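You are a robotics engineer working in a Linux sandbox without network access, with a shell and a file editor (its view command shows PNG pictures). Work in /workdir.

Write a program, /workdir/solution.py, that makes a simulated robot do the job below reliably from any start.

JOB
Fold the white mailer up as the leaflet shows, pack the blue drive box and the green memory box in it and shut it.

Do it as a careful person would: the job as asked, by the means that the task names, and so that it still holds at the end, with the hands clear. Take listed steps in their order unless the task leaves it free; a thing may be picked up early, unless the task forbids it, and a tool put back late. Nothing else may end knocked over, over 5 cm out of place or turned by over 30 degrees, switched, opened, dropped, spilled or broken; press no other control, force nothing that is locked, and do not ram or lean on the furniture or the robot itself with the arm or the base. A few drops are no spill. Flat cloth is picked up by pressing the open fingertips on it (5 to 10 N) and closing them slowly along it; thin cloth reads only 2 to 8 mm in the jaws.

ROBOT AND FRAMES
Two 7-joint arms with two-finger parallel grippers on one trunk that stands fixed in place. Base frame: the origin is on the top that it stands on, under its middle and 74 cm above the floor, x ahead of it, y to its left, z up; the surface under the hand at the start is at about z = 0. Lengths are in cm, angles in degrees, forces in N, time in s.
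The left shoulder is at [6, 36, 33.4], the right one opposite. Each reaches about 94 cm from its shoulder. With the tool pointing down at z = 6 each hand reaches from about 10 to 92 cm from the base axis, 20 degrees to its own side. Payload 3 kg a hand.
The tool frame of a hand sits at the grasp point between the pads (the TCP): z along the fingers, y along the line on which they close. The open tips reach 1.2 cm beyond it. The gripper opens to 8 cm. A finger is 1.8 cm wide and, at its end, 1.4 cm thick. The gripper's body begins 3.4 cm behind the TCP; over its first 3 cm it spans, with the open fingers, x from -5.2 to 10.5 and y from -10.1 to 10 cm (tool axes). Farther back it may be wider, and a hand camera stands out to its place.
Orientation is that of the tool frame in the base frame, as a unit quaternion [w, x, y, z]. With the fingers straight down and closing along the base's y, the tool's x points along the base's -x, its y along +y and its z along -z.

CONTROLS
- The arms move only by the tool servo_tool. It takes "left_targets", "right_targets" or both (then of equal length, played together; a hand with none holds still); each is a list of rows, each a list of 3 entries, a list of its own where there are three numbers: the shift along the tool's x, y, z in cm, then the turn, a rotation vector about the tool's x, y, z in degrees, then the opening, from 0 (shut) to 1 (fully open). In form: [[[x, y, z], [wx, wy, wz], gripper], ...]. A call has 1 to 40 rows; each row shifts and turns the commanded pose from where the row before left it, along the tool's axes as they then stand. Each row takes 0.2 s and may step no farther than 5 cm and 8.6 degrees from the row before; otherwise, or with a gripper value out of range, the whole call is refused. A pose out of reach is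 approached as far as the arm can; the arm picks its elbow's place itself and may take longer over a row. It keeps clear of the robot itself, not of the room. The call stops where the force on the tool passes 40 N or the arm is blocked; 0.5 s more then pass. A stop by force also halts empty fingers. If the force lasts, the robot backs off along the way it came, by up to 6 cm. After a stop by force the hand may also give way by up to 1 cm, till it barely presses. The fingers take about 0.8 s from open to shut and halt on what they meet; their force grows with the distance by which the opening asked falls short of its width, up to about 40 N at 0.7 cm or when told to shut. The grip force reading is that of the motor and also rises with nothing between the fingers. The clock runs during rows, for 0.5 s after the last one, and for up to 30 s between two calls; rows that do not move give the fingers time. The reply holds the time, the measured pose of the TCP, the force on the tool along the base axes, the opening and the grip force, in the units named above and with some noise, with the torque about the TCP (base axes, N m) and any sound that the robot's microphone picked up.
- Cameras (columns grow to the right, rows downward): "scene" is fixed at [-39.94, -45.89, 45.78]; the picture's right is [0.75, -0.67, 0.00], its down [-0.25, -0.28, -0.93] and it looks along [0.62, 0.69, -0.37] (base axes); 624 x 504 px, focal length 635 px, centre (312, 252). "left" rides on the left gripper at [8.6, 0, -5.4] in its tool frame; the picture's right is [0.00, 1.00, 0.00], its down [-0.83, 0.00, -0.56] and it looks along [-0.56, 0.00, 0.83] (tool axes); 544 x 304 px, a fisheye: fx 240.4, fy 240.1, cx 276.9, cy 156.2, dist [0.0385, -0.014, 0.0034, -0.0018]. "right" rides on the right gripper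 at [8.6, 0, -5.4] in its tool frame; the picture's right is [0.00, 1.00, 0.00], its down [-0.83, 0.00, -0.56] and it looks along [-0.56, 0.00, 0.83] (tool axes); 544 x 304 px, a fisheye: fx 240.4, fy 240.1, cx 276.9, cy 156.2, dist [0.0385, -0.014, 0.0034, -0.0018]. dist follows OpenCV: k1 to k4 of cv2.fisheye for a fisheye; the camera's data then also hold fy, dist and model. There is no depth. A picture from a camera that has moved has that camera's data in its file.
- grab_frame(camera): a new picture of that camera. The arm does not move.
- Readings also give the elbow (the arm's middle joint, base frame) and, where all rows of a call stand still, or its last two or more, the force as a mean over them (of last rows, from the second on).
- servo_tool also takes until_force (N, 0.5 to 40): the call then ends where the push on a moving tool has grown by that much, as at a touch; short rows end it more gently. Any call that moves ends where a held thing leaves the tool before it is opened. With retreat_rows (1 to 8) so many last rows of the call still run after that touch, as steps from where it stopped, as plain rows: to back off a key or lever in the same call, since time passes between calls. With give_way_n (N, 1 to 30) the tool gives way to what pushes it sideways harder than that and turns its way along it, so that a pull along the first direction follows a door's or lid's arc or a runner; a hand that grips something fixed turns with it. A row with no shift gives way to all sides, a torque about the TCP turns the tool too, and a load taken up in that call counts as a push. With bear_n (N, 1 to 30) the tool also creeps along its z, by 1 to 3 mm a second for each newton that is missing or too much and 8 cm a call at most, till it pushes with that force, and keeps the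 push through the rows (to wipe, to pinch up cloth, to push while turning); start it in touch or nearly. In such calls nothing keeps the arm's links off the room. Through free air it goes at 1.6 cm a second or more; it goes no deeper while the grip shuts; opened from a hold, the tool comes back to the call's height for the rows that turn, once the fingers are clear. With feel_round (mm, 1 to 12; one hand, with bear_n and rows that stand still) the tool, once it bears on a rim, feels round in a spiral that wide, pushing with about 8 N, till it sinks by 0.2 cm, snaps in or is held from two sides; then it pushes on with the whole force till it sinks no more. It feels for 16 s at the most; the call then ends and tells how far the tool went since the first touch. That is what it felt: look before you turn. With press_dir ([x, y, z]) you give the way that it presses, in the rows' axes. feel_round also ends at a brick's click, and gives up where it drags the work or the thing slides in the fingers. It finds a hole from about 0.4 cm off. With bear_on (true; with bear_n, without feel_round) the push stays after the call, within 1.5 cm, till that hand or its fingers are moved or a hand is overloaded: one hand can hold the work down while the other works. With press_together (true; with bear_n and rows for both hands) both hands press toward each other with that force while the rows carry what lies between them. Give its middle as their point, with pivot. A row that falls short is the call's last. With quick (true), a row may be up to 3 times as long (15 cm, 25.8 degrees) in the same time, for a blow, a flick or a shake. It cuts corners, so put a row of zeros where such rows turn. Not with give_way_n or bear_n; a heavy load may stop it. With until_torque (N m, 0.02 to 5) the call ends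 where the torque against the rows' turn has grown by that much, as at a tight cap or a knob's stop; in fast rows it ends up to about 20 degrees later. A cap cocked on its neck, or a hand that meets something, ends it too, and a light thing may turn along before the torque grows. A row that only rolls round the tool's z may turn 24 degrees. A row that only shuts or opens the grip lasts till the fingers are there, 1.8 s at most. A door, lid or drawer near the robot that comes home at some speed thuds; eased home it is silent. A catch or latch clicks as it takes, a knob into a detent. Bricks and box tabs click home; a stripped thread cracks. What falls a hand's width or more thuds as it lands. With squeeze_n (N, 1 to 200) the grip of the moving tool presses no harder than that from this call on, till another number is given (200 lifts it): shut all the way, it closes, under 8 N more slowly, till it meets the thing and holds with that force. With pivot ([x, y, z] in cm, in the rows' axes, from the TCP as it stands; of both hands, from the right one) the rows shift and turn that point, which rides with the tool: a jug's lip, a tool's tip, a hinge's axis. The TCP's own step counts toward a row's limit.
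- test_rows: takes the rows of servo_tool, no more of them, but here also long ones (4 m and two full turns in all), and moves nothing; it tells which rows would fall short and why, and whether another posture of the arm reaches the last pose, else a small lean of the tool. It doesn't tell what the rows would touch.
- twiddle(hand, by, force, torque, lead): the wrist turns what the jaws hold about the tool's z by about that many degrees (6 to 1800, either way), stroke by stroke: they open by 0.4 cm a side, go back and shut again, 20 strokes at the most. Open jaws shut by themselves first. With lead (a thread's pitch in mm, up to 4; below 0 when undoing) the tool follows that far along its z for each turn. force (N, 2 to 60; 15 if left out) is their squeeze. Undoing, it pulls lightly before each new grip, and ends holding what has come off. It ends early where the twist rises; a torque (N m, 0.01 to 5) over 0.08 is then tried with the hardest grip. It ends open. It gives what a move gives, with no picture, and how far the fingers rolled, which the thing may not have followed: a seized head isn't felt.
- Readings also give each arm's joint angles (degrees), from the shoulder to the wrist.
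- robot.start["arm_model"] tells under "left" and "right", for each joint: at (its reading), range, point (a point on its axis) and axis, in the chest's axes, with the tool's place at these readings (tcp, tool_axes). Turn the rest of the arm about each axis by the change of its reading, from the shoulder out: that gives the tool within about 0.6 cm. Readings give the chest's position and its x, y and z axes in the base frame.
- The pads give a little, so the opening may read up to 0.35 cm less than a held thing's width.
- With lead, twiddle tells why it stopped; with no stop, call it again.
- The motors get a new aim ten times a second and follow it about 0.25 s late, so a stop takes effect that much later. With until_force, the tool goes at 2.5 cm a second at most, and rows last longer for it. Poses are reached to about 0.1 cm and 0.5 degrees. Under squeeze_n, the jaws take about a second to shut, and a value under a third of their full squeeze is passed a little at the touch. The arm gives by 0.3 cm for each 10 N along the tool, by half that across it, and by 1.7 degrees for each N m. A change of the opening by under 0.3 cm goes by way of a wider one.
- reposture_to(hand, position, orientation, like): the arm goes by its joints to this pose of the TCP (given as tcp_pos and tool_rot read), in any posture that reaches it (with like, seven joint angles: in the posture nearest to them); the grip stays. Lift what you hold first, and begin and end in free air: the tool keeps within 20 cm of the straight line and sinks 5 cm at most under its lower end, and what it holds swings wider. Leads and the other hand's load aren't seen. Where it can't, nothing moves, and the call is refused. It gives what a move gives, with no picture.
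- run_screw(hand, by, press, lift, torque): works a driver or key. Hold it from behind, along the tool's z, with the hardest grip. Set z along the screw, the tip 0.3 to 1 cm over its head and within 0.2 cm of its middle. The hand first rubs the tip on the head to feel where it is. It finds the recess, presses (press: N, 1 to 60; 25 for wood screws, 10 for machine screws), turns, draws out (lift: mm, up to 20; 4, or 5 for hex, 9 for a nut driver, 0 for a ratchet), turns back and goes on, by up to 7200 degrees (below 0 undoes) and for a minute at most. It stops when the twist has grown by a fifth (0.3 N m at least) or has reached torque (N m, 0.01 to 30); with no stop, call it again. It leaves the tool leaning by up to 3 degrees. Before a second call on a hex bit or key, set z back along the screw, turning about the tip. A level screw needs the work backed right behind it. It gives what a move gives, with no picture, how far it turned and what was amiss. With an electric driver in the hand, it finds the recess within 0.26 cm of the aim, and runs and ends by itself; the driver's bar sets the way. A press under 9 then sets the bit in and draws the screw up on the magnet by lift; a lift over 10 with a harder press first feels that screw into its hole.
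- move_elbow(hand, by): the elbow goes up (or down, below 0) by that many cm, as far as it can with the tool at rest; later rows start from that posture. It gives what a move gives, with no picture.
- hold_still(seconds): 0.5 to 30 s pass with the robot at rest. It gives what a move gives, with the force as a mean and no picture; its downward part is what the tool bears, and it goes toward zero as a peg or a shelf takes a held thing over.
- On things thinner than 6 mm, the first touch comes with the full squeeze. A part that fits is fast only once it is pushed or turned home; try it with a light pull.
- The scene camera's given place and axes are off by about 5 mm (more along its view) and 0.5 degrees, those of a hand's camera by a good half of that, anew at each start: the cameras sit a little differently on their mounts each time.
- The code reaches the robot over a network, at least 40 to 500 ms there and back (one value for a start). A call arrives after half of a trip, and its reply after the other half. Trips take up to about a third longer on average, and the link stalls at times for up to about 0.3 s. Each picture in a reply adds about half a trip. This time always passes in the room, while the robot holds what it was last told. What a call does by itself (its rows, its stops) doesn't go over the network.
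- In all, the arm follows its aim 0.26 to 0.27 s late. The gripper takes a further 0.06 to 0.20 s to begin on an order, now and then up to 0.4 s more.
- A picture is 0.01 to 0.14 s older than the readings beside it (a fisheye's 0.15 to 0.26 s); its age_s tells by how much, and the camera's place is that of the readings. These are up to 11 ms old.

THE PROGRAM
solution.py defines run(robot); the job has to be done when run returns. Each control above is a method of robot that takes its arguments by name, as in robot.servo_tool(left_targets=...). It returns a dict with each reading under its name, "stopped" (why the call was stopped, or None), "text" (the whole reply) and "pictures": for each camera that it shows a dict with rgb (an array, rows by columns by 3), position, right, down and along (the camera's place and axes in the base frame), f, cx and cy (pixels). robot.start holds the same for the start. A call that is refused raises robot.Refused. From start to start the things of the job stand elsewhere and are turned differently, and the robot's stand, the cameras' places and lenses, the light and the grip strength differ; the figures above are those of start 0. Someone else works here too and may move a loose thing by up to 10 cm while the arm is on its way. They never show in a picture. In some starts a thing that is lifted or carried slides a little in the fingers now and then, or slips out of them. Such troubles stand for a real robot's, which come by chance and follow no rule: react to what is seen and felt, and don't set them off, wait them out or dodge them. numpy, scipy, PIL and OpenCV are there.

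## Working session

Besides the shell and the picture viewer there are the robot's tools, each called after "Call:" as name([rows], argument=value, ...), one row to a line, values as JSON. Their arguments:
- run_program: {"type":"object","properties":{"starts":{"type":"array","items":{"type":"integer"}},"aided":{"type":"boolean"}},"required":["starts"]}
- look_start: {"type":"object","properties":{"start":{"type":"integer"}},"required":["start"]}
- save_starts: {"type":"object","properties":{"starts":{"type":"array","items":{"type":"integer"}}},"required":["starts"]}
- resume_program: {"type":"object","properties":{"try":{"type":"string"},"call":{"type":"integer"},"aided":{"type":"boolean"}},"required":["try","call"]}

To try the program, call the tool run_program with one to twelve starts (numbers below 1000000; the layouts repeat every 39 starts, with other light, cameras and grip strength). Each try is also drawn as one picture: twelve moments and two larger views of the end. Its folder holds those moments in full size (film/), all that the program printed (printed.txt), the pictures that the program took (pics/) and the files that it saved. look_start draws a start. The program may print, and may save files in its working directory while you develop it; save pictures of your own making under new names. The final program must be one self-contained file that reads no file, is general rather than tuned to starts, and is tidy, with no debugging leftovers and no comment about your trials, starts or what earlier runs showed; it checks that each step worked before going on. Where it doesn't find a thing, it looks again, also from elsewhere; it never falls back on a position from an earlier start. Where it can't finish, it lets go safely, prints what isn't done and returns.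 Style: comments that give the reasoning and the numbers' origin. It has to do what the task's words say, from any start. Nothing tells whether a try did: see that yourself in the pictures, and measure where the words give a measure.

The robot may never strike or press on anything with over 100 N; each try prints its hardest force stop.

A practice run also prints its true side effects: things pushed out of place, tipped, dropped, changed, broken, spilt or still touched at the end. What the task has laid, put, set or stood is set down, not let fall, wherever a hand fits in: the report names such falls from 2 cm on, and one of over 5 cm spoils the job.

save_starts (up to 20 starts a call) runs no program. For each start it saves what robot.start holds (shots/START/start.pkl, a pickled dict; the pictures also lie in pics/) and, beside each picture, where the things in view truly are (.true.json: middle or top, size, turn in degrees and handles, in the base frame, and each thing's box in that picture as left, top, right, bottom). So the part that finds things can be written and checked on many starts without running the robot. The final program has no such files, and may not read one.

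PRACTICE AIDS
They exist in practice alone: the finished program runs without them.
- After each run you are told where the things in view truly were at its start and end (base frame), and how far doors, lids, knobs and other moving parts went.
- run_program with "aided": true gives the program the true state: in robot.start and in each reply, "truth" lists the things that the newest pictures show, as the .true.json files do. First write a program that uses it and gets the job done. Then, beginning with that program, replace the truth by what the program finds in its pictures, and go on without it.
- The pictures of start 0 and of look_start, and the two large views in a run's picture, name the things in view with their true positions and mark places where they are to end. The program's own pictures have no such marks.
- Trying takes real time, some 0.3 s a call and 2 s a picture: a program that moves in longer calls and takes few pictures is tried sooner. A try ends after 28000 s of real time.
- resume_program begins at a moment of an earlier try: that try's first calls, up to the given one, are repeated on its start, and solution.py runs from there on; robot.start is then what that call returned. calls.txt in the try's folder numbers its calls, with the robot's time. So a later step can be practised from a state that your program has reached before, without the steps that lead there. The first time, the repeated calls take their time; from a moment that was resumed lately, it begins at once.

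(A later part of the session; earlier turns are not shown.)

```bash
cd /workdir && cat src/a_head.py src/c_card.py src/e_rig.py
```

```text
"""Fold the white mailer, pack the blue and the green box in it and shut it.

Lengths are in cm, angles in degrees, forces in N.  A pose is a 4 x 4 matrix.
"""
import re
from itertools import islice, product, takewhile
from typing import NamedTuple

import cv2
import numpy as np
from scipy.sparse.csgraph import dijkstra
from scipy.spatial import cKDTree
from scipy.spatial.transform import Rotation

HANDS = ("left", "right")
SIDE = {"left": 1, "right": -1}  # sign of base y on that arm's side
OTHER = {"left": "right", "right": "left"}


class Unfinished(Exception):
    """A step failed and its retries are used up."""


# ---------------------------------------------------------------- geometry

def vec(*values):
    return np.array(values, float)


def cos(angle):
    return np.cos(np.radians(angle))


def sin(angle):
    return np.sin(np.radians(angle))


def atan2(y, x):
    return np.degrees(np.arctan2(y, x))


def acos(value):
    return np.degrees(np.arccos(np.clip(value, -1, 1)))


def wrap(angle, period=360):
    return (angle + period / 2) % period - period / 2


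def norm(v):
    return np.sqrt(dot(v, v))


def dot(a, b):
    return np.sum(np.multiply(a, b), axis=-1)


def unit(v):
    return v / (norm(v)[..., None] + 1e-12)


def shift(x, y, z):
    pose = np.eye(4)
    pose[:3, 3] = x, y, z
    return pose


def turn(rotation_vector):
    pose = np.eye(4)
    pose[:3, :3] = cv2.Rodrigues(np.radians(vec(*rotation_vector)))[0]
    return pose


def rx(angle):
    return turn((angle, 0, 0))


def ry(angle):
    return turn((0, angle, 0))


def rz(angle):
    return turn((0, 0, angle))


def on_table(x, y, yaw):
    return shift(x, y, 0) @ rz(yaw)


def inverse(pose):
    return np.linalg.inv(pose)


def apply(pose, points):
    return np.asarray(points, float) @ pose[:3, :3].T + pose[:3, 3]


def step_between(a, b):
    """Shift and rotation vector that lead from pose a to pose b, in a's axes."""
    rotation = Rotation.from_matrix(a[:3, :3].T @ b[:3, :3])
    return (b[:3, 3] - a[:3, 3]) @ a[:3, :3], rotation.as_rotvec(degrees=True)


def line(a, b, stride, swing):
    """Poses after a up to b, at most `stride` cm and `swing` degrees apart."""
    move, rotation = step_between(a, b)
    count = int(np.ceil(max(norm(move) / stride, norm(rotation) / swing, 1)))
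    return [a @ shift(*move * k / count) @ turn(rotation * k / count) for k in range(1, count + 1)]


# ---------------------------------------------------------------- the mailer
# Mailer frame: origin under the middle of the bottom, x to the right, y toward the lid.
# The outlines are those of the flat blank, measured on rectified pictures.  Panels at the
# two sides are keyed (name, side), with side +1 for right and -1 for left.

CARD = 0.3  # thickness; the creases lie in its middle


class Panel:
    """A flat convex slab that turns on its parent about a crease."""

    def __init__(self, outline, parent=None, crease=(0, 0), axis=(0, 0, 0), thickness=CARD):
        self.parent, self.axis, self.half = parent, vec(*axis), thickness / 2
        self.crease = vec(*crease, self.half)
        corners = np.array([(x, y, self.half) for x, y in outline])
        rim = []  # points along the outline, each with its tangent and its outward normal
        for a, b in zip(corners, np.roll(corners, -1, 0)):
            outward = np.cross(unit(b - a), (0, 0, 1))
            outward *= np.sign(outward @ (a - corners.mean(0)))
            rim += [(point, unit(b - a), outward)
                    for point in np.linspace(a, b, int(norm(b - a) / 0.6) + 1, endpoint=False)]
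        self.rim, self.tangents, self.outward = np.array(rim).transpose(1, 0, 2)
        grid = np.mgrid[-21:22, -11:28, self.half:self.half + 0.5].reshape(3, -1).T
        inside = np.all(dot(grid[:, None] - self.rim, self.outward) < 0, 1)
        self.points = np.concatenate([self.rim, grid[inside]])


def rectangle(x0, x1, y0, y1):
    return [(x0, y0), (x1, y0), (x1, y1), (x0, y1)]


def blank():
    tuck = [(-7.15, 21.75), (7.15, 21.75), (7.15, 25.3), (5.5, 26.95), (-5.5, 26.95), (-7.15, 25.3)]
    panels = {
        "bottom": Panel(rectangle(-8.83, 8.83, -5.4, 5.4)),
        "front": Panel(rectangle(-8.5, 8.5, -11.22, -5.4), "bottom", (0, -5.4), (-1, 0, 0)),
        "back": Panel(rectangle(-8.5, 8.5, 5.4, 11.3), "bottom", (0, 5.4), (1, 0, 0)),
        "lid": Panel(rectangle(-7.7, 7.7, 11.3, 21.75), "back", (0, 11.3), (1, 0, 0)),
        "tuck": Panel(tuck, "lid", (0, 21.75), (1, 0, 0)),
    }
    ear = [(8.5, 5.65), (13.35, 5.65), (13.35, 9.35), (10.9, 10.85), (8.5, 10.95)]
    wing = [(7.7, 11.45), (9, 11.8), (10.3, 12.7), (12.55, 15.8), (12.55, 19.1), (7.7, 20.8)]
    for side in (1, -1):
        for name, parent, outline in (
                ("front ear", "front", [(x, -y) for x, y in ear]),
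                ("back ear", "back", ear),
                ("wing", "lid", wing),
                ("outer", "bottom", rectangle(8.83, 14.73, -5.45, 5.45)),
                ("top", ("outer", side), rectangle(14.73, 15.4, -5.05, 5.05)),
                ("inner", ("top", side), [(15.4, -5.05), (21, -4.75), (21, 4.75), (15.4, 5.05)])):
            outline = [(side * x, y) for x, y in outline]
            panels[name, side] = Panel(outline, parent, outline[0], (0, -side, 0))
    return panels


BLANK = blank()
BOX_SIZE = {"blue": (10.5, 4.5, 1.6), "green": (8.8, 4.6, 1.6)}
BOXES = {colour: {"box": Panel(rectangle(-a / 2, a / 2, -b / 2, b / 2), thickness=height)}
         for colour, (a, b, height) in BOX_SIZE.items()}
ON_EDGE = {colour: {"box": Panel(rectangle(-a / 2, a / 2, -b / 2, b / 2), thickness=height)}
           for colour, (a, height, b) in BOX_SIZE.items()}
RIM = 6.2  # height of the folded mailer's walls


class Body:
    """The mailer or a box as it is believed to be: its frame and the angles of its creases."""

    def __init__(self, panels, frame, angles=None):
        self.panels, self.frame = panels, frame
        self.angles = {name: 0.0 for name in panels} | (angles or {})
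        self.poses = {None: frame}
        for name, panel in panels.items():
            fold = turn(panel.axis * self.angles[name])
            fold[:3, 3] = panel.crease - fold[:3, :3] @ panel.crease
            self.poses[name] = self.poses[panel.parent] @ fold

    def at(self, frame):
        return Body(self.panels, frame, self.angles)

    def moved(self, x, y, yaw):
        return self.at(self.frame @ on_table(x, y, yaw))

    def folded(self, angles):
        return Body(self.panels, self.frame, self.angles | angles)

    def points(self):
        return np.concatenate([apply(self.poses[name], panel.points)
                               for name, panel in self.panels.items()])


# ---------------------------------------------------------------- driving the robot

class Mishap(Exception):
    """A move was stopped, or did not feel as it should; the step is tried again."""


class Way(NamedTuple):
    """A waypoint.  A stroke is a list of them that begins in free air."""
    pose: np.ndarray
    opening: float
    stride: float = 2.5  # cm a row on the way there, which sets the speed
    force: float = 0     # push by which the waypoint is felt for, along the way there
    squeeze: float = 24  # a much harder grip on thin card sets off the 40 N stop
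    grips: bool = False  # whether the jaws have to hold something by now
    spare: bool = False  # left out once two tabs have clicked home
    alone: bool = False  # whether the other hand ends its hold here


class Rig:
    """The robot's controls in terms of base-frame poses."""

    def __init__(self, robot):
        self.robot, self.reading = robot, robot.start
        self.aim = {hand: Way(self.pose(hand), min(self.width(hand), 8)) for hand in HANDS}
        self.clicks = self.full_squeeze = 0

    def pose(self, hand):
        pose = shift(*self.reading[hand + "_tcp_pos"])
        pose[:3, :3] = Rotation.from_quat(np.roll(self.reading[hand + "_tool_rot"], -1)).as_matrix()
        return pose

    def joints(self, hand):
        return vec(*self.reading[hand + "_joint angles"])

    def force(self, hand):
        return vec(*self.reading[hand + "_contact_force"])

    def width(self, hand):
        return max(self.reading[hand + "_grip_width"], 0)

    def balls(self, hand):
        return whole_arm(hand, self.joints(hand), self.width(hand))[0]

    def call(self, control, **arguments):
        try:
            self.reading = getattr(self.robot, control)(**arguments)
        except self.robot.Refused as refusal:
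            raise Mishap(str(refusal)) from None
        self.clicks += self.reading["text"].count("click")
        self.full_squeeze = max(self.full_squeeze, *(self.reading[h + "_grip_force"] for h in HANDS))

    def take_aim(self, *hands):
        for hand in hands:
            self.aim[hand] = self.aim[hand]._replace(pose=self.pose(hand))

    def steps(self, hand, ways):
        """The ways cut up into rows, each of which may turn by 8.6 degrees at most."""
        steps = [self.aim[hand]]
        for way in ways:
            poses = line(steps[-1].pose, way.pose, way.stride + 1e-6, min(8, 2 + 4 * way.stride))
            steps += [way._replace(pose=pose) for pose in poses]
        return steps[1:]

    def play(self, hand, ways):
        steps, jerks = self.steps(hand, ways), []
        while steps:
            part = list(takewhile(lambda way: way.squeeze == steps[0].squeeze, steps[:40]))
            rows = [[*np.array(step_between(a.pose, b.pose)).tolist(), float(b.opening) / 8]
                    for a, b in zip([self.aim[hand]] + part, part)]
            # A limit slows the jaws, and lessens their force only if it is under 3/4 of the full one.
            squeeze = part[0].squeeze if part[0].squeeze < 0.75 * self.full_squeeze else 200
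            self.call("servo_tool", squeeze_n=squeeze, **{hand + "_targets": rows})
            text, other_aim = self.reading["text"], self.aim[OTHER[hand]]
            stop = re.search(r"stopped in row (\d+)", text)
            part = part[:max(int(stop[1]), 1)] if stop else part
            self.aim[hand], steps = part[-1], steps[len(part):]
            if self.reading["stopped"]:
                self.take_aim(*HANDS)  # a stop makes both hands aim at where they are
                # Card that slips jerks the hand just to its limit, while a collision passes it,
                # and card that gives way in the jaws counts as having left them.  After those the
                # move goes on, unless it is stuck; a real loss shows in the opening.
                jerks.append(self.pose(hand)[:3, 3])
                is_stuck = np.sum(norm(jerks - jerks[-1]) < 1) > 2
                if is_stuck or not re.search("limit at 4[0-2] N|left the tool", text):
                    raise Mishap(self.reading["stopped"])
                self.play(OTHER[hand], [other_aim._replace(stride=0.2)])
            elif "out of reach" in text:
                self.take_aim(hand)
                if norm(step_between(self.pose(hand), part[-1].pose)[0]) > 1.5:
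                    raise Mishap("a pose was out of reach")
            steps = self.steps(hand, steps)

    def set_jaws(self, hand, opening):
        self.play(hand, [self.aim[hand]._replace(opening=opening)] * 3)

    def nudge(self, hand, move, stride=1):
        aim = self.aim[hand]
        self.play(hand, [aim._replace(pose=shift(*move) @ aim.pose, stride=stride)])

    def feel(self, hand, direction, force):
        """Go on or back till the hand pushes with this force, and tell by how much."""
        start, gone, pushes = self.aim[hand].pose, 0, []
        for _ in range(8):
            pushes.append(-self.force(hand) @ direction)
            missing = force - pushes[-1]
            if -5 < missing < 1.5 + 0.1 * force or gone > 0.8:
                break
            # The arm gives by 0.3 cm for 10 N, but it sticks and slips; so once it has pushed
            # too hard, it goes by half steps.
            step = missing / (33 if max(pushes) < force else 66)
            self.nudge(hand, direction * min(step, 0.4), 0.1)
            gone = (self.aim[hand].pose - start)[:3, 3] @ direction
        if max(pushes) < 0.4 * force:
            raise Mishap("the %s hand met nothing where it should" % hand)
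        return direction * gone

    def perform(self, hand, frame, stroke, end_hold=None):
        """Play a stroke that is given in this frame.  What is felt shifts the rest of it."""
        # The first opening gets a row of its own, which lasts till the fingers are there.
        ways = [Way(frame @ stroke[0].pose, self.aim[hand].opening, squeeze=stroke[0].squeeze)]
        felt, clicks = vec(0, 0, 0), self.clicks
        for before, way in zip(stroke[:1] + stroke, stroke):
            if way.spare and self.clicks >= clicks + 2:
                continue
            felt *= not way.spare
            ways.append(way._replace(pose=shift(*felt) @ frame @ way.pose))
            if way.force or way.grips or way.alone:
                self.play(hand, ways)
                ways = []
            if way.alone:
                end_hold()
            if way.force:
                felt += self.feel(hand, unit((frame @ (way.pose - before.pose))[:3, 3]), way.force)
            if way.grips and self.width(hand) < 0.1:
                raise Mishap("the %s hand closed on nothing" % hand)
        self.play(hand, ways)

    def reposture(self, hand, joints):
        """Move the joints straight to this posture, unless that is refused."""
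        pose = chain(hand, joints)[0][0]
        turned = np.roll(Rotation.from_matrix(pose[:3, :3]).as_quat(), 1)
        try:
            self.call("reposture_to", hand=hand, position=pose[:3, 3].tolist(),
                      orientation=turned.tolist(), like=joints.tolist())
        except Mishap:
            return False
        self.take_aim(hand)
        if self.reading["stopped"]:
            raise Mishap(self.reading["stopped"])
        return True

    def picture(self, camera):
        return self.robot.grab_frame(camera=camera)["pictures"][camera]
```

```bash
cd /workdir && cat src/g_strokes.py
```

```text
# ---------------------------------------------------------------- strokes
# All are given in the mailer's frame.  A crease that is held at an angle for some seconds
# springs back to about 0.65 of it less 8 degrees, so flaps are bent well past their place.

TIP = 1.22              # from the TCP to the end of the fingers
PALM = 3.45             # from the TCP back to the hand's body
FINGER = (0.89, 1.34)   # half the width of a fingertip, and its thickness
DWELL = 20              # rows, 4 s


def attitude(side, swivel=0, lean=0, pitch=0):
    """Fingers down.  With no swivel the camera faces that side and the jaws close along y; with
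    -90 it faces the front.  Lean tips the wrist to that side, pitch to the front."""
    return rx(pitch) @ ry(side * lean) @ rz(90 + side * (90 + swivel)) @ ry(180)


def tips(point, lead, rotation, opening, *manner, **named):
    """The waypoint with the fingertips at the point: their middle along the axes where lead is 0,
    and their outermost corner along those where it is 1 or -1."""
    extent = np.abs(rotation[:3, :2]) @ (FINGER[0], FINGER[1] + opening / 2)
    pose = shift(*(point - extent * lead)) @ rotation @ shift(0, 0, -TIP)
    return Way(pose, opening, *manner, **named)


def carried(way, motion, stride=1.5):
    return way._replace(pose=motion @ way.pose, stride=stride, force=0, grips=False)


def gripping(stroke):
    return stroke + [stroke[-1]._replace(grips=True)]


def bear_down(point, rotation, opening=0.4, force=21):
    """Press on the card.  The rotation has to be askew, for tips that lie flat catch and jerk."""
    def at(height, *manner):
        return tips(point + vec(0, 0, height), (0, 0, -1), rotation, opening, *manner)

    return [at(4), at(0.6, 1), at(-force / 33, 0.15, force)]


def drag(point, rotation, move):
    """Shift the flat blank with a corner of a fingertip; it follows by about 85 per cent."""
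    stroke = bear_down(point, rotation, force=10)
    motion = shift(*move / 0.85)
    return stroke + [carried(stroke[-1], motion, 0.6), carried(stroke[0], motion)]


def shove(points, rotation):
    """Push the flat blank by an edge, with a corner of the fingertips gliding on the table."""
    stroke = bear_down(points[0], rotation, force=5)
    glide = [carried(stroke[-1], shift(*point - points[0]), 0.4) for point in points[1:]]
    return stroke + glide + [carried(glide[-1], shift(0, 0, 4))]


def pry(side, crease, length, y, rotation, angle):
    """Raise a flap that lies flat: no finger gets under it, so it is pushed on its cut edge and
    taken up by friction, on an arc a little tighter than its own."""
    def at(out, height, *manner):
        return tips((side * (crease + out), y, height), (-side, 0, -1), rotation, 0, *manner)

    stroke = [at(length + 0.8, 4), at(length + 0.6, 0.5, 1), at(length + 0.6, -0.18, 0.1, 6),
              at(length - 0.33, -0.18, 0.1, 15)]
    for a in np.linspace(0, angle, 7)[1:]:
        radius = length - 0.35 + a / 300
        stroke.append(at(radius * cos(a), radius * sin(a) - 0.25 * cos(a), 0.6))
    return stroke


def fold_ear(side, end, angle, pitch):
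    """Bend an ear of the flat back (end 1) or front wall (-1) to 140, so that it stays at 82."""
    def at(out, height, lean=0):
        rotation = attitude(side, 0, lean, pitch)
        return tips((side * (8.5 + out), 7.7 * end, height), (-side, 0, -1), rotation, 0, 0.8)

    if angle < 16:
        stroke = pry(side, 8.5, 4.85, 7.7 * end, attitude(side, 0, -5, pitch), 58)
        stroke += [at(3.4, 4.5, -5), at(5, 3.1, -5)]
    else:
        stroke = [at(5.5, 6, -5)]
    # Now that the edge is off the table, the tip gets under it.
    stroke += [at(out, height, -2) for out, height in (
        (5.3, 1.5), (5.2, 0.4), (4.6, 0.4), (4, 1.3), (3.3, 2.1), (2, 2.9))]
    stroke += [at(3.8 * cos(a), 3.8 * sin(a)) for a in (90, 110, 130, 140)]
    return stroke + stroke[-1:] * DWELL + [at(-2, 4), at(1, 6)]


def ear_grip(side, end, angle, pitch, opening, rise=0, stride=0.8, swivel=-90):
    """The jaws across an ear that stands on its wall, with the wall at this angle."""
    along, off = 2.3, 3.9  # the ear's outer corner, which stays highest as the wall rises
    y = end * (5.4 + along * cos(angle) - off * sin(angle))
    z = CARD / 2 + along * sin(angle) + off * cos(angle) + rise
    x = side * (8.9 if opening > 3 else 8.5)  # a free ear leans outward
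    return Way(shift(x, y, z) @ attitude(side, swivel, 0, pitch) @ shift(0, 0, -0.3), opening, stride)


def take_ear(side, end, angle, pitch, swivel=-90):
    return gripping([ear_grip(side, end, angle, pitch, opening, rise, 1, swivel)
                     for opening, rise in ((4.8, 4), (4.8, 0), (2.4, 0), (0, 0), (0, 0))])


def fold_wall(side, end, angle, first, last):
    """Bend a wall to 93 by its ear, so that it stays at about 45.  The hand turns with it from
    the first to the last pitch; for the rest the ear swivels between the pads."""
    stroke = take_ear(side, end, angle, first)
    turned = min(angle + abs(last - first), 80)
    stroke += [ear_grip(side, end, angle + (turned - angle) * t, first + (last - first) * t, 0, -0.2 * t)
               for t in (0.2, 0.4, 0.6, 0.8, 1)]
    stroke += [ear_grip(side, end, a, last, 0, -0.35, 0.3) for a in ((turned + 93) / 2, 93)]
    stroke += stroke[-1:] * DWELL
    # A wall that is let snap back loses some of its fold.
    stroke += [ear_grip(side, end, 92 - a, last - end * a, 0) for a in (10, 20, 30, 42)]
    return stroke + [ear_grip(side, end, 50, last - end * 42, 4, rise, 1.5) for rise in (0, 0, 0, 5)]


def take_front(x, rotation, angle):
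    """The jaws across the upright front wall, 2 cm deep."""
    wall = shift(x, -5.4, 0) @ rx(90 - angle)
    return gripping([carried(tips((0, 0, z), (0, 0, 0), rotation, opening), wall)
                     for z, opening in ((8.5, 3.2), (4.1, 3.2), (4.1, 0), (4.1, 0))])


def take_side(side, pitch):
    """The jaws across a locked side, not so hard that they draw its tabs."""
    return [tips((8.5 * side, -1, z), (0, 0, 0), attitude(side, -90, 0, pitch), opening, 1.5, squeeze=14)
            for z, opening in [(8.5, 3.4), (3.8, 3.4)] + [(3.8, 0)] * 6]


def hold_front(side, angle):
    """Hold the mailer down by this end of its front wall, leaning out of the other hand's way."""
    hold = take_front(6.2 * side, attitude(side, 0, 17), angle)
    return hold + [carried(hold[-1], shift(0, 0, -0.3), 0.1)._replace(force=10)]


def carry(grip, motions):
    """Take the mailer along by a grip, and let go of it."""
    return (grip + [carried(grip[-1], motion) for motion in motions]
            + [carried(grip[k], motions[-1]) for k in (1, 1, 1, 0)])


def hold_walls(side, back, front):
    """With the hand lying level, set one finger on each ear of this side and close the jaws:
    friction draws both walls upright, and the mailer is held down."""
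    def finger(angle):
        """Where a finger's lower inner edge is.  It rests on the ear's corner, and from 58 degrees
        on with its outer edge on the bevel next to that."""
        along, off, inset = (3.95, 4.85, 0.25) if angle < 58.5 else (4.52, 3.92, FINGER[1])
        return 5.4 + along * cos(angle) - off * sin(angle) - inset, along * sin(angle) + off * cos(angle)

    def at(back, front, rise, front_lift, *manner):
        (y, z), (front_y, front_z) = finger(back), finger(front)
        opening = min(y + front_y, 8)
        pose = shift(7.9 * side, y, z + rise) @ attitude(side, 180, 78, atan2(z - front_z - front_lift, 8.5))
        return Way(pose @ shift(FINGER[0], -np.sign(pose[1, 1]) * opening / 2, -TIP), opening, *manner)

    # The ears' corners lie farther apart than the jaws open, so the back one is drawn in first.
    drawn = next(a for a in np.arange(back, 180, 0.5) if finger(a)[0] + finger(front)[0] <= 8)
    stroke = [at(back, front, 2.7, 1.2), at(back, front, 0.5, 1.2, 0.6), at(back, front, -0.3, 1.2, 0.15, 12)]
    stroke += [at(a, front, -0.3, 1.2, 0.15) for a in np.linspace(back, drawn, 4)[1:]]
    stroke += [at(drawn, front, -0.3, 0, 0.15), at(drawn, front, -0.5, 0, 0.15, 20)]
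    stroke += [at(*angles, -0.5, 0, 0.15) for angles in np.linspace((drawn, front), (88.5, 90), 17)[1:]]
    return stroke + [at(88.5, 90, -0.55, 0, 0.15, 20)]


def lift_side(side):
    """Raise a side's whole strip, straight; pushed lower down, it would bend at the wrong crease."""
    stroke = pry(side, 8.83, 12.1, -0.3, attitude(side, -90, -10, 3), 64)
    return stroke + stroke[-1:] * DWELL + [carried(stroke[-1], shift(x * side, 0, z))
                                           for x, z in ((3, -0.7), (6, -3), (8, 0))]


def roll_side(side, outer, top):
    """Stand a lifted side up, roll it over the ears and press its tabs into their slots.  `outer`
    and `top` are the angles that its first two creases have."""
    def at(x, z, opening, lean, *manner, **named):
        rotation = attitude(side, -90, lean)
        return tips((side * x, -0.3, z), (-side, 0, -1), rotation, opening, *manner, **named)

    if top < 35:
        first = np.clip(outer - 2, 8, 19)  # the tip has to come in under the strip's edge
        stroke = [at(22.5, 8, 0, -12), at(21.5, 12 * sin(first) - 1.3, 0, -12)]
        stroke += [at(9 + 12 * cos(a), 12 * sin(a) - 1.2, 0, max(0.3 * (a - 100), -12), 1)
                   for a in (first, 19, 30, 40, 50, 60, 70, 80, 90)]
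        # Over the ears' edges, 6 cm up; the jaws open so that the other finger comes down outside.
        stroke += [at(8.83 + 4.8 * cos(a), 6.15 + 4.8 * sin(a), (a - 90) / 17.6, 0, 0.7)
                   for a in (105, 120, 135, 150, 165, 178)]
        stroke += [at(3.9, 5, 5, 0, 0.5)]
    else:  # it has sprung back; the inner finger stays high till the outer one has stood it up
        crease, outer = shift(8.83 * side, 0, CARD / 2), max(outer, 45)
        stroke = [carried(at(3.9, z, opening, lean), crease @ ry(side * (90 - a)) @ inverse(crease), 0.7)
                  for z, opening, lean, a in [(11, 5, 0, outer),
                                              *np.linspace((5, 5, 0, outer), (4.8, 4.2, 22, 90), 5)]]
        stroke += [at(3.7, 5, 4.2, 0, 0.5)]
    stroke += [at(3.7, 4, 4.2, 0, 0.5), at(3.7, 2.3, 4.2, 0, 0.5)]
    # A hard pinch, rising, scrapes the tabs over the bottom.  A light one then keeps them over
    # their slots while the palm presses them in, and with none they go fully home.
    lock = [at(5.1, 2.3, 2.5, 0)] * 3 + [at(6.8, 2.3, 0, 0)] + [at(7.16, 2.4, 0, 0, 0.2)] * 6
    lock = [way._replace(squeeze=200) for way in lock]
    lock += [at(6.56, 2.3, 1.2, 0)] * 2 + [at(7.16, 2.3, 0, 0, squeeze=10)] * 7
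    lock += [at(7.16, 1.4, 0, 0, 0.15, 22, squeeze=10)]
    lock += [at(6.56, 1.4, 1.2, 0)] * 3 + [at(6.56, 1.3, 1.2, 0, 0.15, 24)]
    # Walls that are held past upright wedge the strip, so the last tries are made without the hold.
    again = lock + [at(6.56, 2.3, 1.2, 0, alone=True)] + lock * 3
    stroke += lock + [way._replace(spare=True) for way in again]
    return stroke + [at(5.66, z, 3, 0, 1.5) for z in (2.3, 2.3, 2.3, 8.5)]


def hold_side(side):
    """Hold the mailer down by the top of a locked side; a level hand is out of the lid's way."""
    return bear_down(vec(8.28 * side, 0, 6.2), attitude(side, 180, 82), 7.2, 19)


def fold_wing(side, lean):
    """Bend a wing of the upright lid to 150, so that it stays square.  One finger of the open hand
    pushes it: it begins low and far out and rubs toward the crease, else the lid would bend
    instead.  Half way the hand swivels, so that its body passes in front of the tuck flap."""
    def at(x, y, swivel=0, pitch=15, z=10.5, stride=0.6):
        pose = shift(side * x, y, z) @ attitude(side, swivel - 90, lean, pitch)
        return Way(pose @ shift(0, np.sign(side * pose[0, 1]) * (4 + FINGER[1] / 2), -TIP), 8, stride)

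    stroke = [at(15.2, 8.6, 0, -4, 11.8), at(12.7, 8.7, 0, -4, stride=1), at(12.7, 7.2, 0, -4),
              at(12.3, 5.3, 15, -2), at(11.7, 4.1, 38, 4), at(10.9, 3.5, 45, 9), at(9.5, 3, 45),
              at(8.4, 2.9, 32), at(7.4, 3, 14), at(6.2, 3.3), at(5, 4.35)]
    stroke += stroke[-1:] * DWELL
    return stroke + [at(6.1, 3.1), at(7.8, 2), at(10, 2), at(12, 0.7, z=13.8, stride=2)]


def fold_tuck(side, lean, lid):
    """Pinch the tuck flap from above and turn it about its crease; `lid` is the lid's pose."""
    def at(angle, off, opening, stride=1):
        crease = lid @ shift(2 * side, 21.75, CARD / 2) @ rx(angle - 90)
        return carried(tips((0, 0, off), (0, 0, 0), attitude(side, 0, lean), opening), crease, stride)

    stroke = gripping([at(0, 8, 5), at(0, 2.4, 5), at(0, 2.4, 0), at(0, 2.4, 0)])
    stroke += [at(angle, 2.4, 0) for angle in range(10, 51, 10)]
    stroke += stroke[-1:] * DWELL + [at(angle, 2.4, 0) for angle in (38, 26)]
    return stroke + [at(26, 2.4, 5)] * 3 + [at(26, 8, 5)]


def square_tuck(side, lean, tuck):
    """Bend the tuck flap to 100 by the palm on its edge; `tuck` is its pose."""
    def palm(y, z, stride):
        pose = shift(2 * side, y + 1, z + 0.27 + 1.7 * sin(lean)) @ attitude(side, 0, lean, 15)
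        return Way(pose @ shift(0, 0, PALM), 8, stride)

    _, y, z = apply(tuck, (0, 26.95, CARD / 2))
    stroke = [palm(y, z + 7, 2), palm(y, z + 0.5, 1), palm(y, z - 0.5, 0.2), palm(1.4, 15.9, 0.3)]
    return stroke + stroke[-1:] * DWELL + [palm(1.6, 19, 0.4)]


def shut_lid(side, lean):
    """One finger bears on the lid and the other draws the tuck flap in, like thumb and forefinger.
    The flap keeps some of its spring, so that its rub on the front wall holds the lid down."""
    def at(slope, along, opening, stride=0.5):
        """The back finger's edge on the lid, this far from its crease."""
        point = 2 * side, 5.8 - along * cos(slope), 6.15 + along * sin(slope)
        way = tips(point, (0, 0, -1), attitude(side, 0, lean, 1), opening)
        return carried(way, shift(0, -opening / 2, -0.13), stride)

    stroke = [at(100, 14, 8, 1)] + [at(slope, 9, 8, 1) for slope in range(100, 39, -10)] + [at(32, 9.2, 8)]
    stroke += [at(32, 9.2, 6.1)] * 2 + [at(33, 4.8, 6.1, 0.4), at(28, 4.5, 6.1, 0.2), at(18, 4.5, 6.1, 0.2)]
    stroke += [at(12, 7, 6.1, 0.4), at(3, 8.5, 6.1, 0.4), at(-0.5, 8.5, 6.1, 0.2)]
    return stroke + stroke[-1:] * DWELL + [at(10, 8.5, 6.1, 0.2), at(45, 12, 6.1, 1)]


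def pick(along, rotation):
    """Take a box across its width; in the box's own frame."""
    return [tips((along, 0, z), (0, 0, -1), rotation, opening, stride) for z, opening, stride in (
        (8, 8, 2.5), (2.5, 8, 2.5), (0.5, 8, 0.5), (0.5, 0, 1), (0.5, 0, 1), (4, 0, 1))]


def put(grip, width, height, away=(0, 0, 1)):
    """Set down a box held by this grip, coming from `away`; in the frame where it is to lie."""
    def at(distance, opening, stride):
        return Way(shift(*vec(*away) * distance) @ grip, opening, stride)

    return [at(height, 0, 1), at(1.2, 0, 1), at(0.1, 0, 0.3),
            *[at(0.1, width + 0.7, 1)] * 4, at(8, width + 0.7, 1.5)]


def pack(colour):
    """Ways to put a box into the mailer.  The hand's body is twice as wide as the mailer is deep,
    so only the short green box can be laid on the bottom, from front to back.  The blue one
    goes across it, with the hand pitched to pass between the lid and the front wall."""
    if colour == "green":
        grips = [tips((0, 0.3, z), (0, 0, 0), attitude(1, -90, 0, pitch), 0)
                 for pitch, z in ((8, 1.95), (16, 2.3))]
    else:
        grips = [tips((0, 0.5, 4.15), (0, 0, 0), attitude(side, swivel, 0, 26), 0)
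                 for swivel in (-24, 156) for side in (1, -1)]
    return [put(grip.pose, BOX_SIZE[colour][1], 8, (0, -0.2, 1)) for grip in grips]


def centre_box(colour, x, y):
    """Drag a box in the mailer away from the front and side walls, where the lid's flaps go down.
    The hand stays 2.4 cm off the middle, so that the low end of its body dips in beside the far side."""
    side, off = np.copysign(1, x), np.clip(abs(x) + 1.5, 2.4, 5.2)
    top = vec(side * off, np.clip(y, -1.5, 0), 1.9 if colour == "green" else 3.5)
    stroke = drag(top, attitude(side, -90, -7, 7), vec(0.85 * side * (2.4 - off), 1.3, 0))
    over_rim = shift(0, -1, 4)
    return [carried(stroke[0], over_rim), *stroke, carried(stroke[-1], over_rim)]
```

```bash
cd /workdir && cat src/h_bench.py
```

```text
# ---------------------------------------------------------------- working at the table

def camera_over(x, y, z, yaw):
    """The tool's pose with its camera here, looking straight down."""
    return shift(x, y, z) @ rz(yaw + 90) @ rx(180) @ inverse(CAMERA_MOUNT)


def poses_of(frame, stroke):
    return [frame @ way.pose for way in stroke]


class Plan(NamedTuple):
    rating: float  # the least room that the arms have on their way
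    frame: np.ndarray = None
    hand: str = None
    stroke: list = None
    hold: list = None
    starts: dict = None  # for each hand, one or more postures to begin in


def best_of(plans, enough=2):
    """The first plan that has room enough, or else the best."""
    best = Plan(-np.inf)
    for plan in plans:
        best = max(best, plan, key=lambda p: p[0])
        if best[0] > enough:
            break
    return best


class Bench:
    """What is known of the table and the things on it, and moves that keep clear of them."""

    def __init__(self, rig):
        self.rig, self.cameras = rig, {hand: Camera() for hand in HANDS}
        self.mailer, self.boxes = None, {}
        self.table = self.free = None            # cells of GRID
        self.fixed = cKDTree(GRID.reshape(-1, 3) + (0, 0, 20))  # till it has looked, it stays high
        self.shunned = {hand: [] for hand in HANDS}  # postures to which no way was found
        self.in_stroke = None                    # the hand whose stroke has not come to its end
        self.rest, self.surveys = {}, 0
        for hand in HANDS:
            choices = postures(hand, camera_over(27, 44 * SIDE[hand], 46, 0))
            self.rest[hand] = choices[np.abs(choices[:, [2, 4]]).sum(1).argmin()]

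    # ------------------------------------------------------------ planning

    def room(self, other_arm, bodies=None):
        bodies = bodies or [body for body in (self.mailer, *self.boxes.values()) if body]
        points = np.concatenate([np.zeros((1, 3))] + [body.points() for body in bodies])
        return Room(self.fixed, points, other_arm)

    def tracks(self, hand, poses, bodies=None):
        """Rated ways along the poses while the other arm rests."""
        resting = whole_arm(OTHER[hand], self.rest[OTHER[hand]], 8)
        return rated_tracks(hand, self.room(resting, bodies), poses, self.shunned[hand])

    def plan(self, frame, hand, stroke, hold=None, bodies=None):
        """The best postures for a stroke, during which the other hand may keep up a hold."""
        works, ratings = self.tracks(hand, poses_of(frame, stroke), bodies)
        best = Plan(-np.inf, frame, hand, stroke, hold)
        if len(works) and not hold:
            good = ratings >= min(ratings[0] - 0.3, 1.6)
            return best._replace(rating=ratings[0], starts={hand: works[good, 0]})
        if len(works):
            holder = OTHER[hand]
            holds, hold_ratings = self.tracks(holder, poses_of(frame, hold), bodies)
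            for track, rating in zip(works, ratings):
                if rating <= best.rating or not len(holds):
                    break
                swept = whole_arm(hand, track[::2]).reshape(-1, 4)
                apart = np.minimum(gap(whole_arm(holder, holds[:, -1]), swept),
                                   gap(whole_arm(holder, holds[:, 0]), whole_arm(hand, track[0])))
                both = np.minimum(np.minimum(apart, rating), hold_ratings)
                if both.max() > best.rating:
                    starts = {hand: track[0], holder: holds[both.argmax(), 0]}
                    best = best._replace(rating=both.max(), starts=starts)
        return best

    # ------------------------------------------------------------ moving

    def is_resting(self, hand):
        return np.abs(self.rig.joints(hand) - self.rest[hand]).max() < 10

    def route(self, hand, joints, roundabout):
        """A way to the nearest of these postures, or else to the first."""
        room, now = self.room(self.rig.balls(OTHER[hand])), self.rig.joints(hand)
        joints = np.atleast_2d(joints)
        routes = [Route(hand, room, now, joints[k], self.rig.width(hand))
                  for k in dict.fromkeys((norm(joints - now).argmin(), 0))
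                  if gap(whole_arm(hand, joints[k]), room.other_arm)[0] > -0.5]
        ways = (route.search(margin, count, roundabout)
                for margin, count in ((2.5, 100), (1.5, 250), (0.6, 400)) for route in routes)
        return next(filter(None, ways), None)

    def try_travel(self, hand, joints):
        """The robot refuses a leg now and then; another route is then drawn."""
        for refusals in range(4):
            corners = self.route(hand, joints, refusals > 0)
            if not corners or all(self.rig.reposture(hand, corner) for corner in corners):
                return bool(corners)
        return False

    def travel(self, hand, joints):
        other = OTHER[hand]
        if not (self.try_travel(hand, joints)
                or self.try_travel(other, self.rest[other]) and self.try_travel(hand, joints)):
            self.shunned[hand].append(np.atleast_2d(joints)[0])
            raise Mishap("the %s arm found no free way" % hand)

    def retire(self, hand):
        if not self.is_resting(hand):
            self.travel(hand, self.rest[hand])

    def take_places(self, plan):
        if plan.rating < -0.5:
            raise Mishap("the arms have no room for the stroke")
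        if not plan.hold:
            self.retire(OTHER[plan.hand])
        for hand in sorted(plan.starts, key=self.is_resting):
            self.travel(hand, plan.starts[hand])

    def carry_out(self, plan):
        def end_hold():
            """Gently: a grip opens before it rises, and a press rises with the jaws as they are."""
            if plan.hold[-1].opening == 0:
                rig.set_jaws(holder, plan.hold[0].opening)
            rig.nudge(holder, (0, 0, 0.8), 0.3)
            rig.play(holder, [Way(plan.frame @ plan.hold[0].pose, rig.aim[holder].opening)])

        rig, holder = self.rig, OTHER[plan.hand]
        self.take_places(plan)
        self.in_stroke = plan.hand
        if plan.hold:
            rig.perform(holder, plan.frame, plan.hold)
        rig.perform(plan.hand, plan.frame, plan.stroke, end_hold)
        self.in_stroke = None
        if plan.hold:
            end_hold()
            self.retire(holder)

    def back_off(self):
        """Let go of whatever is held and rise clear of it, the holding hand last."""
        for hand in sorted(HANDS, key=lambda hand: hand != self.in_stroke):
            if self.rig.pose(hand)[2, 3] < 22:
                opening = min(self.rig.width(hand) + 1.5, 8)
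                self.rig.play(hand, [Way(self.rig.pose(hand), opening)] * 2)
                self.rig.nudge(hand, (0, 0, 2), 0.5)
                self.rig.nudge(hand, -5 * self.rig.pose(hand)[:3, 2])

    # ------------------------------------------------------------ looking

    def snap(self, hand):
        balls = np.concatenate([self.rig.balls(hand), self.rig.balls(OTHER[hand]), POST_BALLS, COLUMN_BALLS])
        view = View(self.rig.picture(hand), self.cameras[hand], balls)
        if self.free is not None:  # an outline tells nothing unless the table is behind it
            view.unhidden &= sample(np.float32(self.free), (view.ground - GRID[0, 0])[..., 1::-1]) > 0.9
            view.clear &= view.unhidden
            view.classify()
        return view

    def view(self, hand, poses):
        """Take a picture from whichever of these poses is the easiest to get to."""
        choices = []
        for pose in poses:
            tracks, ratings = self.tracks(hand, [pose])
            way = np.abs(tracks[:, 0] - self.rig.joints(hand)).max(1)
            choices += zip(ratings - way / 200, tracks[:, 0])
        if not choices:
            raise Mishap("the %s hand can't get its camera there" % hand)
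        self.retire(OTHER[hand])
        self.travel(hand, max(choices, key=lambda choice: choice[0])[1])
        return self.snap(hand)

    def view_over(self, x, y, aside=0):
        """Look down on a point from 37 cm.  Glossy print glares when seen from straight above, so
        the camera may stand aside, with the point in the half of the picture free of fingers."""
        hand = min(HANDS, key=lambda h: 36 * self.is_resting(h) - SIDE[h] * y)
        places = [(x + aside * cos(yaw), y + aside * sin(yaw), yaw) for yaw in range(-90, 91, 45)]
        return self.view(hand, [camera_over(np.clip(x, 17, 48), y, 37, yaw) for x, y, yaw in places])

    def view_aslant(self, hand, place):
        """Look at a place on the mailer from 28 cm along that place's z axis."""
        return self.view(hand, [self.mailer.frame @ place @ camera_over(0, 0, 28, yaw)
                                for yaw in (0, 90, 180, 270)])

    def survey(self):
        """Look over the whole table with both hands, each time from other places."""
        views = []
        dx, dy, dz = ((0, 0, 0), (6, 8, 4), (10, -6, 8))[self.surveys % 3]
        self.surveys += 1
        for hand in HANDS:
            self.retire(hand)
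        for hand in HANDS:
            self.retire(OTHER[hand])
            views.append(self.snap(hand))
            for x, y, yaw in ((16, 16, 0), (20, 0, -90)):
                pose = camera_over(x + dx, (y + dy) * SIDE[hand], 36 + dz, yaw * SIDE[hand])
                views.append(self.view(hand, [pose]))
        return views

    def get_acquainted(self):
        views = self.survey()
        for camera in self.cameras.values():
            learn_table(camera, views)
        for view in views:
            view.classify()
        mailer, seen = calibrate(find_blank(views), views, self.cameras.values())
        self.table, bare = find_table(views)
        within_reach = self.table & (np.abs(GRID[..., 0] - 20) < 27)
        boxes = {colour: find_box(colour, views, mailer, [], within_reach) for colour in BOXES}
        if seen < 0.7 or None in boxes.values():
            raise Mishap("the mailer and the two boxes were not all seen")
        self.mailer, self.boxes = mailer, boxes
        known = footprint(np.concatenate([body.points() for body in (mailer, *boxes.values())]), 2)
        others = self.table & plan_view(views, lambda view: view.thing)[1] & ~bare & ~known
        others &= ~footprint(FIXED_BALLS, 11)
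        others = cv2.morphologyEx(others.astype(np.uint8), cv2.MORPH_OPEN, disc(2)) > 0
        self.free = self.table & ~others
        self.fixed = cKDTree(obstacle_points(others))

    def spot_box(self, colour, views, radius, glimpse=False):
        """Look for a box near where it was.  A glimpse counts only if it shows the whole box,
        lying flat."""
        old = self.boxes[colour]
        others = [box for box in self.boxes.values() if box is not old]
        near = norm((GRID - old.frame[:3, 3])[..., :2]) < radius
        box = find_box(colour, views, self.mailer, others, self.free & near, old.frame[2, 3])
        if not box and views[0].shows(old.frame[:3, 3], 4):  # glare hides its print, but not its outline
            box, seen = refine(lambda values: old.moved(*values), (1, 1, 6), views)
            box = box if seen > 0.8 else None
        if not box or glimpse and not (box.panels is BOXES[colour] and views[0].shows(box.frame[:3, 3], 7)):
            return False
        self.boxes[colour] = box
        return True

    def look(self, states=({},), unsure=(), skipped_box=None):
        """See where the mailer is, and which of these folded states it is in."""
        x, y, _ = apply(self.mailer.frame, (0, 1, 0))
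        views, guesses = [], [self.mailer.folded(angles) for angles in states]
        # From above it does not show that the lid is ajar, nor how far a side has been lifted.
        if any(guess.angles["lid"] > 25 for guess in guesses):
            hand = "left" if y < 0 else "right"
            views.append(self.view_aslant(hand, shift(0, 0, RIM) @ ry(55 * SIDE[hand])))
        views += [self.view_aslant(hand, shift(14 * SIDE[hand], 0, 0) @ rx(40))
                  for hand in HANDS if ("outer", SIDE[hand]) in unsure]
        for dx, dy in ((0, 0), (6, 10), (6, -10)):
            views.append(self.view_over(x + dx, y + dy))
            if dy > 0:  # the first look has failed, so somebody may have moved it
                steps = list(product(range(-12, 13, 4), range(-12, 13, 4), range(-40, 41, 20)))
                guesses = [max((guess.moved(*step) for step in steps),
                               key=lambda body: agreement(views, body)) for guess in guesses]
            mailer, seen = fit_mailer(guesses, views, unsure if dy >= 0 else list(BLANK)[1:])
            if seen > 0.7:
                self.mailer = mailer
                for colour in sorted(self.boxes.keys() - {skipped_box}):
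                    self.spot_box(colour, views, 13, glimpse=True)
                return views
        raise Mishap("the mailer does not look as it should")
```

```bash
cd /workdir && cat src/j_job.py src/k_run.py
```

```text
# ---------------------------------------------------------------- the job

class Task(NamedTuple):
    """One way of making a fold."""
    side: int  # of the mailer, from which the working hand comes; 0 for either
    stroke: list
    hold: list = None


def spots(xs, ys, yaws):
    return [vec(*spot) for spot in product(xs, ys, yaws)]


# Both arms have to reach the mailer, and raised card has to clear the post, the arms' feet and
# the leaflet.  That leaves these spots (x, y, yaw), among which each step picks with the model.
LID_AWAY = spots((8, 6), (0,), (-90,))
LID_ASIDE = spots((13, 11), (-7, -4), (-135,))
LID_NEAR = (spots((32, 30, 27), (-3, -10), (110, 100)) + spots((25,), (-10,), (110,))
            + spots((22, 21, 19), (-8, -6), (120, 130)))
FLAT_NEAR = LID_NEAR + spots((25, 22), (0, -4), (90, 105))
WALLS_UP = spots((21, 24, 27), (5, 8), (108, 95))
AHEAD = spots((21, 26), (0,), (65, 90, 115))
FOR_WING = {side: spots((21, 24), (-15 * side,), (90 - 30 * side, 90 - 15 * side))
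            + spots((28,), (-10 * side,), (90 - 30 * side,)) for side in (1, -1)}
FOR_LID = [vec(x, y * side, 90 + yaw * side) for side in (1, -1) for x, y, yaw in (
    (24, -10, 15), (24, -5, 15), (20, -10, 30), (20, -5, 30), (20, 0, 20), (24, 0, 0))]


class Job(Mover):
    """The steps."""

    def __init__(self, rig):
        super().__init__(rig)
        self.zone = np.zeros(GRID.shape[:2], bool)  # the cells that the mailer needs

    def attempt(self, what, step, is_done, look, tries=5):
        """Repeat a step till it is done.  After a mishap the hands let go and look again."""
        upset = False
        for tries_left in range(tries, -1, -1):
            try:
                if upset:
                    self.back_off()
                    look()
                upset = False
                if is_done():
                    return
                if tries_left:
                    step()
            except Mishap as mishap:
                print("%s: %s" % (what, mishap))
                upset = True
        raise Unfinished(what)

    def clear_zone(self, zone):
        for colour in sorted(self.boxes, key=lambda colour: self.boxes[colour].frame[0, 3]):
            self.attempt("setting the %s box aside" % colour,
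                         lambda: self.set_aside(colour, zone | self.zone),
                         lambda: not np.any(zone & footprint(self.boxes[colour].points(), 0)),
                         lambda: self.search_box(colour), tries=8)

    def carry_out_clear(self, plan, frames):
        """Carry out a plan that takes the mailer through these frames, with no box in its way."""
        points = [self.mailer.at(frame).points() for frame in frames]
        for way in (plan.stroke or []) + (plan.hold or []):
            balls = hand_balls((plan.frame @ way.pose)[None], way.opening)[0]
            points.append(balls[balls[:, 2] - balls[:, 3] < 2, :3])
        self.clear_zone(footprint(np.concatenate(points), 2))
        self.carry_out(plan)

    def plan_fold(self, frame, tasks, folds):
        """The best plan for the tasks with the mailer in this frame; `folds` are the angles that
        its creases go through."""
        states = [self.mailer.at(frame).folded(angles) for angles in ({}, *folds)]
        round_mailer = min(map(self.room_for, states)) + 0.5
        plans = []
        for task, hand in product(tasks, HANDS):
            pressed = [way.pose[:3, 3] for way in task.stroke + (task.hold or []) if way.force]
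            room = min(round_mailer, self.table_round(frame, [(0, 0, 0)] + pressed))
            if room > 0.2 and SIDE[hand] * task.side * frame[1, 0] >= 0:
                plan = self.plan(frame, hand, task.stroke, task.hold, states)
                plans.append(plan._replace(rating=min(plan.rating, room)))
        return best_of(plans)

    def make_room(self, rate, choice_of_spots):
        """Bring the mailer to where the arms have room; rate(frame) tells how much they have."""
        def distance(spot):
            return norm(way_to(self.mailer.frame, spot) / (1, 1, 4))

        def move():
            plan, frames = self.plan_move(spot)
            self.carry_out_clear(plan, frames)
            self.mailer = self.mailer.at(frames[-1])
            self.look()

        def is_there():
            return distance(spot) < 0.6 or rate(self.mailer.frame) > min(rating - 0.6, 1.5)

        # With its lid down, there is nothing to carry it by.
        if self.mailer.angles["lid"] < 25 and rate(self.mailer.frame) < 1.5:
            rating, spot = best_of((rate(on_table(*spot)), spot)
                                   for spot in sorted(choice_of_spots, key=distance))[:2]
            if rating < 0:
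                raise Mishap("there is no room for it anywhere")
            self.attempt("moving the mailer", move, is_there, self.look, tries=10)

    def fold(self, what, tasks, folds, choice_of_spots, is_done, failures=()):
        """Repeat a fold till is_done(angles) holds for the angles that are seen.  tasks(angles)
        gives ways to make it, the last of `folds` is what should stay of it, and `failures` are
        states so unlike that one that they have to be looked for on their own."""
        def plan_at(frame):
            return self.plan_fold(frame, tasks(self.mailer.angles), folds)

        def step():
            self.make_room(lambda frame: plan_at(frame).rating, choice_of_spots)
            self.carry_out_clear(plan_at(self.mailer.frame), [self.mailer.frame])
            self.mailer = self.mailer.folded(folds[-1])
            look()

        def look():
            unsure = folds[-1] if len(folds[-1]) < 3 else ()  # more creases would hide each other
            self.look([folds[-1], *failures] if failures else [{}], unsure)

        self.attempt(what, step, lambda: is_done(self.mailer.angles), look)

    def ear(self, wall, side, pitches, choice_of_spots):
        name, end = (wall + " ear", side), 1 if wall == "back" else -1

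        def tasks(angles):
            point = vec(-6 * side, 7.7 * end, CARD)
            return [Task(side, fold_ear(side, end, angles[name], pitch),
                         bear_down(point, attitude(-side, 0, 6, pitch))) for pitch in pitches]

        self.fold("folding a %s ear" % wall, tasks, [{name: 82}], choice_of_spots,
                  lambda angles: angles[name] > 70)

    def wall(self, name, side, pitches, choice_of_spots):
        def tasks(angles):
            return [Task(0, fold_wall(side, 1 if name == "back" else -1, angles[name], *pitches))]

        self.fold("folding the %s wall" % name, tasks, [{name: a} for a in (6, 20, 93, 45)],
                  choice_of_spots, lambda angles: angles[name] > 36)

    def side(self, side):
        outer, top, inner = strip = [(name, side) for name in ("outer", "top", "inner")]
        walls = {"back": 83.8, "front": 83.8}  # they spring out till their ears jam in the side
        choice_of_spots = LID_NEAR if side == 1 else WALLS_UP
        clicks = self.rig.clicks

        def lifts(angles):
            hold = bear_down(vec(-16.5, 0, CARD), attitude(-1, 0, 8, 8))
            return [Task(side, lift_side(side), hold if side == 1 else hold_front(1, angles["front"]))]

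        def rolls(angles):
            hold = hold_walls(-1, angles["back"], angles["front"])
            return [Task(side, roll_side(side, angles[outer], angles[top]),
                         hold if side == 1 else hold_front(1, angles["front"]))]

        self.fold("lifting a side", lifts, [{outer: 64}, {outer: 27}], choice_of_spots,
                  lambda angles: angles[outer] > 7)
        lifted = self.mailer.angles
        sprung_back = lifted | dict(zip(strip, (52, 48, 52)))
        self.fold("rolling a side over", rolls, [walls, dict.fromkeys(strip, 90) | walls], choice_of_spots,
                  lambda angles: angles[outer] > 75 and self.rig.clicks >= clicks + 2, [lifted, sprung_back])

    def fold_up(self):
        lid_away = self.mailer.frame[0, 1] > 0
        way = [LID_AWAY[0], LID_ASIDE[0]] if lid_away else [LID_NEAR[0]]
        frames = frames_along(self.mailer.frame, way + [(22, -8, 120), (26, -10, 105), WALLS_UP[0]])
        self.zone = footprint(np.concatenate([self.mailer.at(frame).points() for frame in frames]), 2)
        # A box near a shoulder takes a tilted hand, for which there is room while the card is flat.
        self.clear_zone(self.zone | footprint(COLUMN_BALLS, 20))
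        for side in (1, -1):
            self.ear("back", side, *(((-18, -10), LID_AWAY) if lid_away else ((14,), FLAT_NEAR)))
        # The hand that bends the back wall sweeps over the right front ear, so that ear waits.
        if lid_away:  # only with its lid raised is the blank short enough to be turned round
            self.wall("back", -1, (-45, 12), LID_ASIDE)
            self.ear("front", -1, (-3, -12), LID_NEAR)
        else:  # while the lid can slide under the post, the front ear is sure to be over the table
            self.ear("front", -1, (-3, -12), FLAT_NEAR)
            self.wall("back", 1, (-25, 35), LID_NEAR)
        self.ear("front", 1, (-3, -12), LID_NEAR)
        self.wall("front", 1, (45, -12), LID_NEAR)
        for side in (1, -1):
            self.side(side)

    def pack(self, colour):
        def plans(frame):
            mailer = self.mailer.at(frame)
            for taking in self.pick_plans(self.boxes[colour].frame, self.bystanders(colour, mailer), (0,)):
                for stroke in pack(colour):
                    putting = self.plan(frame, taking.hand, stroke, None, [mailer])
                    if putting.rating > 1 and self.room_for(mailer) > 1:
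                        yield from islice(self.transfer_plans(colour, taking, putting, mailer), 14)

        def rate(frame):
            return best_of(plans(frame), 1.5).rating

        def step():
            if self.is_on_edge(colour):
                return self.draw_out(colour)
            mailer, plan = self.mailer, best_of(plans(self.mailer.frame), 1.5)
            if plan.rating > 0.8:
                self.transfer(colour, plan)
                return look(was_laid=True)
            if any(rate(on_table(*spot)) > 1.5 for spot in AHEAD):
                self.make_room(rate, AHEAD)
            if self.mailer is mailer:  # no other spot for it helps, so the box has to move
                points = mailer.points(), self.boxes[colour].points()
                self.set_aside(colour, footprint(points[0], 6) | footprint(points[1], 2))

        def look(was_laid=False):
            views = self.look(skipped_box=colour)
            seen = [point for view in views for point in print_inside(view, self.mailer, colour)]
            if colour in self.boxes and not seen:
                self.search_box(colour)
            elif self.boxes.pop(colour, None) and not was_laid:  # it has slipped and fallen in
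                stroke = centre_box(colour, *np.mean(seen, 0)[:2])
                self.carry_out(best_of(self.plan(self.mailer.frame, hand, stroke) for hand in HANDS))
                self.look()

        self.attempt("packing the %s box" % colour, step, lambda: colour not in self.boxes, look, tries=10)

    def wing(self, side):
        def tasks(angles):
            hold = take_front(-3.4 * side, attitude(-side, 0, 3), angles["front"])
            return [Task(side, fold_wing(side, lean), hold) for lean in (17, 12)]

        name = "wing", side
        self.fold("folding a wing", tasks, [{name: 90}], FOR_WING[side], lambda angles: angles[name] > 80)

    def tuck(self):
        def tasks(angles):
            lid = self.mailer.at(np.eye(4)).poses["lid"]
            return [Task(side, fold_tuck(side, lean, lid), hold_side(-side))
                    for lean in (3, 12) for side in (1, -1)]

        self.fold("folding the tuck flap", tasks, [{"tuck": 25}], FOR_LID,
                  lambda angles: angles["tuck"] > 15)

    def shut(self):
        def tasks(angles):
            tuck = self.mailer.at(np.eye(4)).poses["tuck"]
            is_open = angles["lid"] < 20 and angles["tuck"] < 50
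            return [Task(side, square_tuck(side, lean, tuck) * int(is_open) + shut_lid(side, lean),
                         hold_side(-side)) for lean in (3, 12) for side in (1, -1)]

        def is_shut(angles):
            return angles["back"] + angles["lid"] > 176 and angles["tuck"] > 60 and not self.in_stroke

        failures = [self.mailer.angles] + [{"back": 89, "lid": angle, "tuck": 60} for angle in (5, 30, 55)]
        folds = [{"lid": 50}, {"lid": 96, "tuck": 84}]
        self.fold("shutting the lid", tasks, folds, FOR_LID, is_shut, failures)

    def find_things(self):
        for hand in HANDS:
            self.rig.nudge(hand, (0, 0, 10), 4)
        self.attempt("finding the things", self.get_acquainted, lambda: self.free is not None, lambda: None)

    def pack_both(self):
        for colour in ("green", "blue"):
            self.pack(colour)

    def close_up(self):
        for side in (-1, 1):
            self.wing(side)
        self.tuck()
        self.shut()

    def stand_back(self):
        self.back_off()
        for hand in HANDS:
            self.retire(hand)


def run(robot):
    job = Job(Rig(robot))
    steps = [("find the things", job.find_things), ("fold the mailer", job.fold_up),
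             ("pack the two boxes", job.pack_both), ("shut the mailer", job.close_up)]
    try:
        while steps:
            steps[0][1]()
            print("Done:", steps.pop(0)[0])
    except Exception as failure:  # whatever it is, the hands still let go and draw back
        print("Gave up on %s.  Not done: %s." % (failure, ", ".join(name for name, _ in steps)))
    try:
        job.stand_back()
    except Mishap as mishap:
        print("The hands could not draw fully back:", mishap)
```

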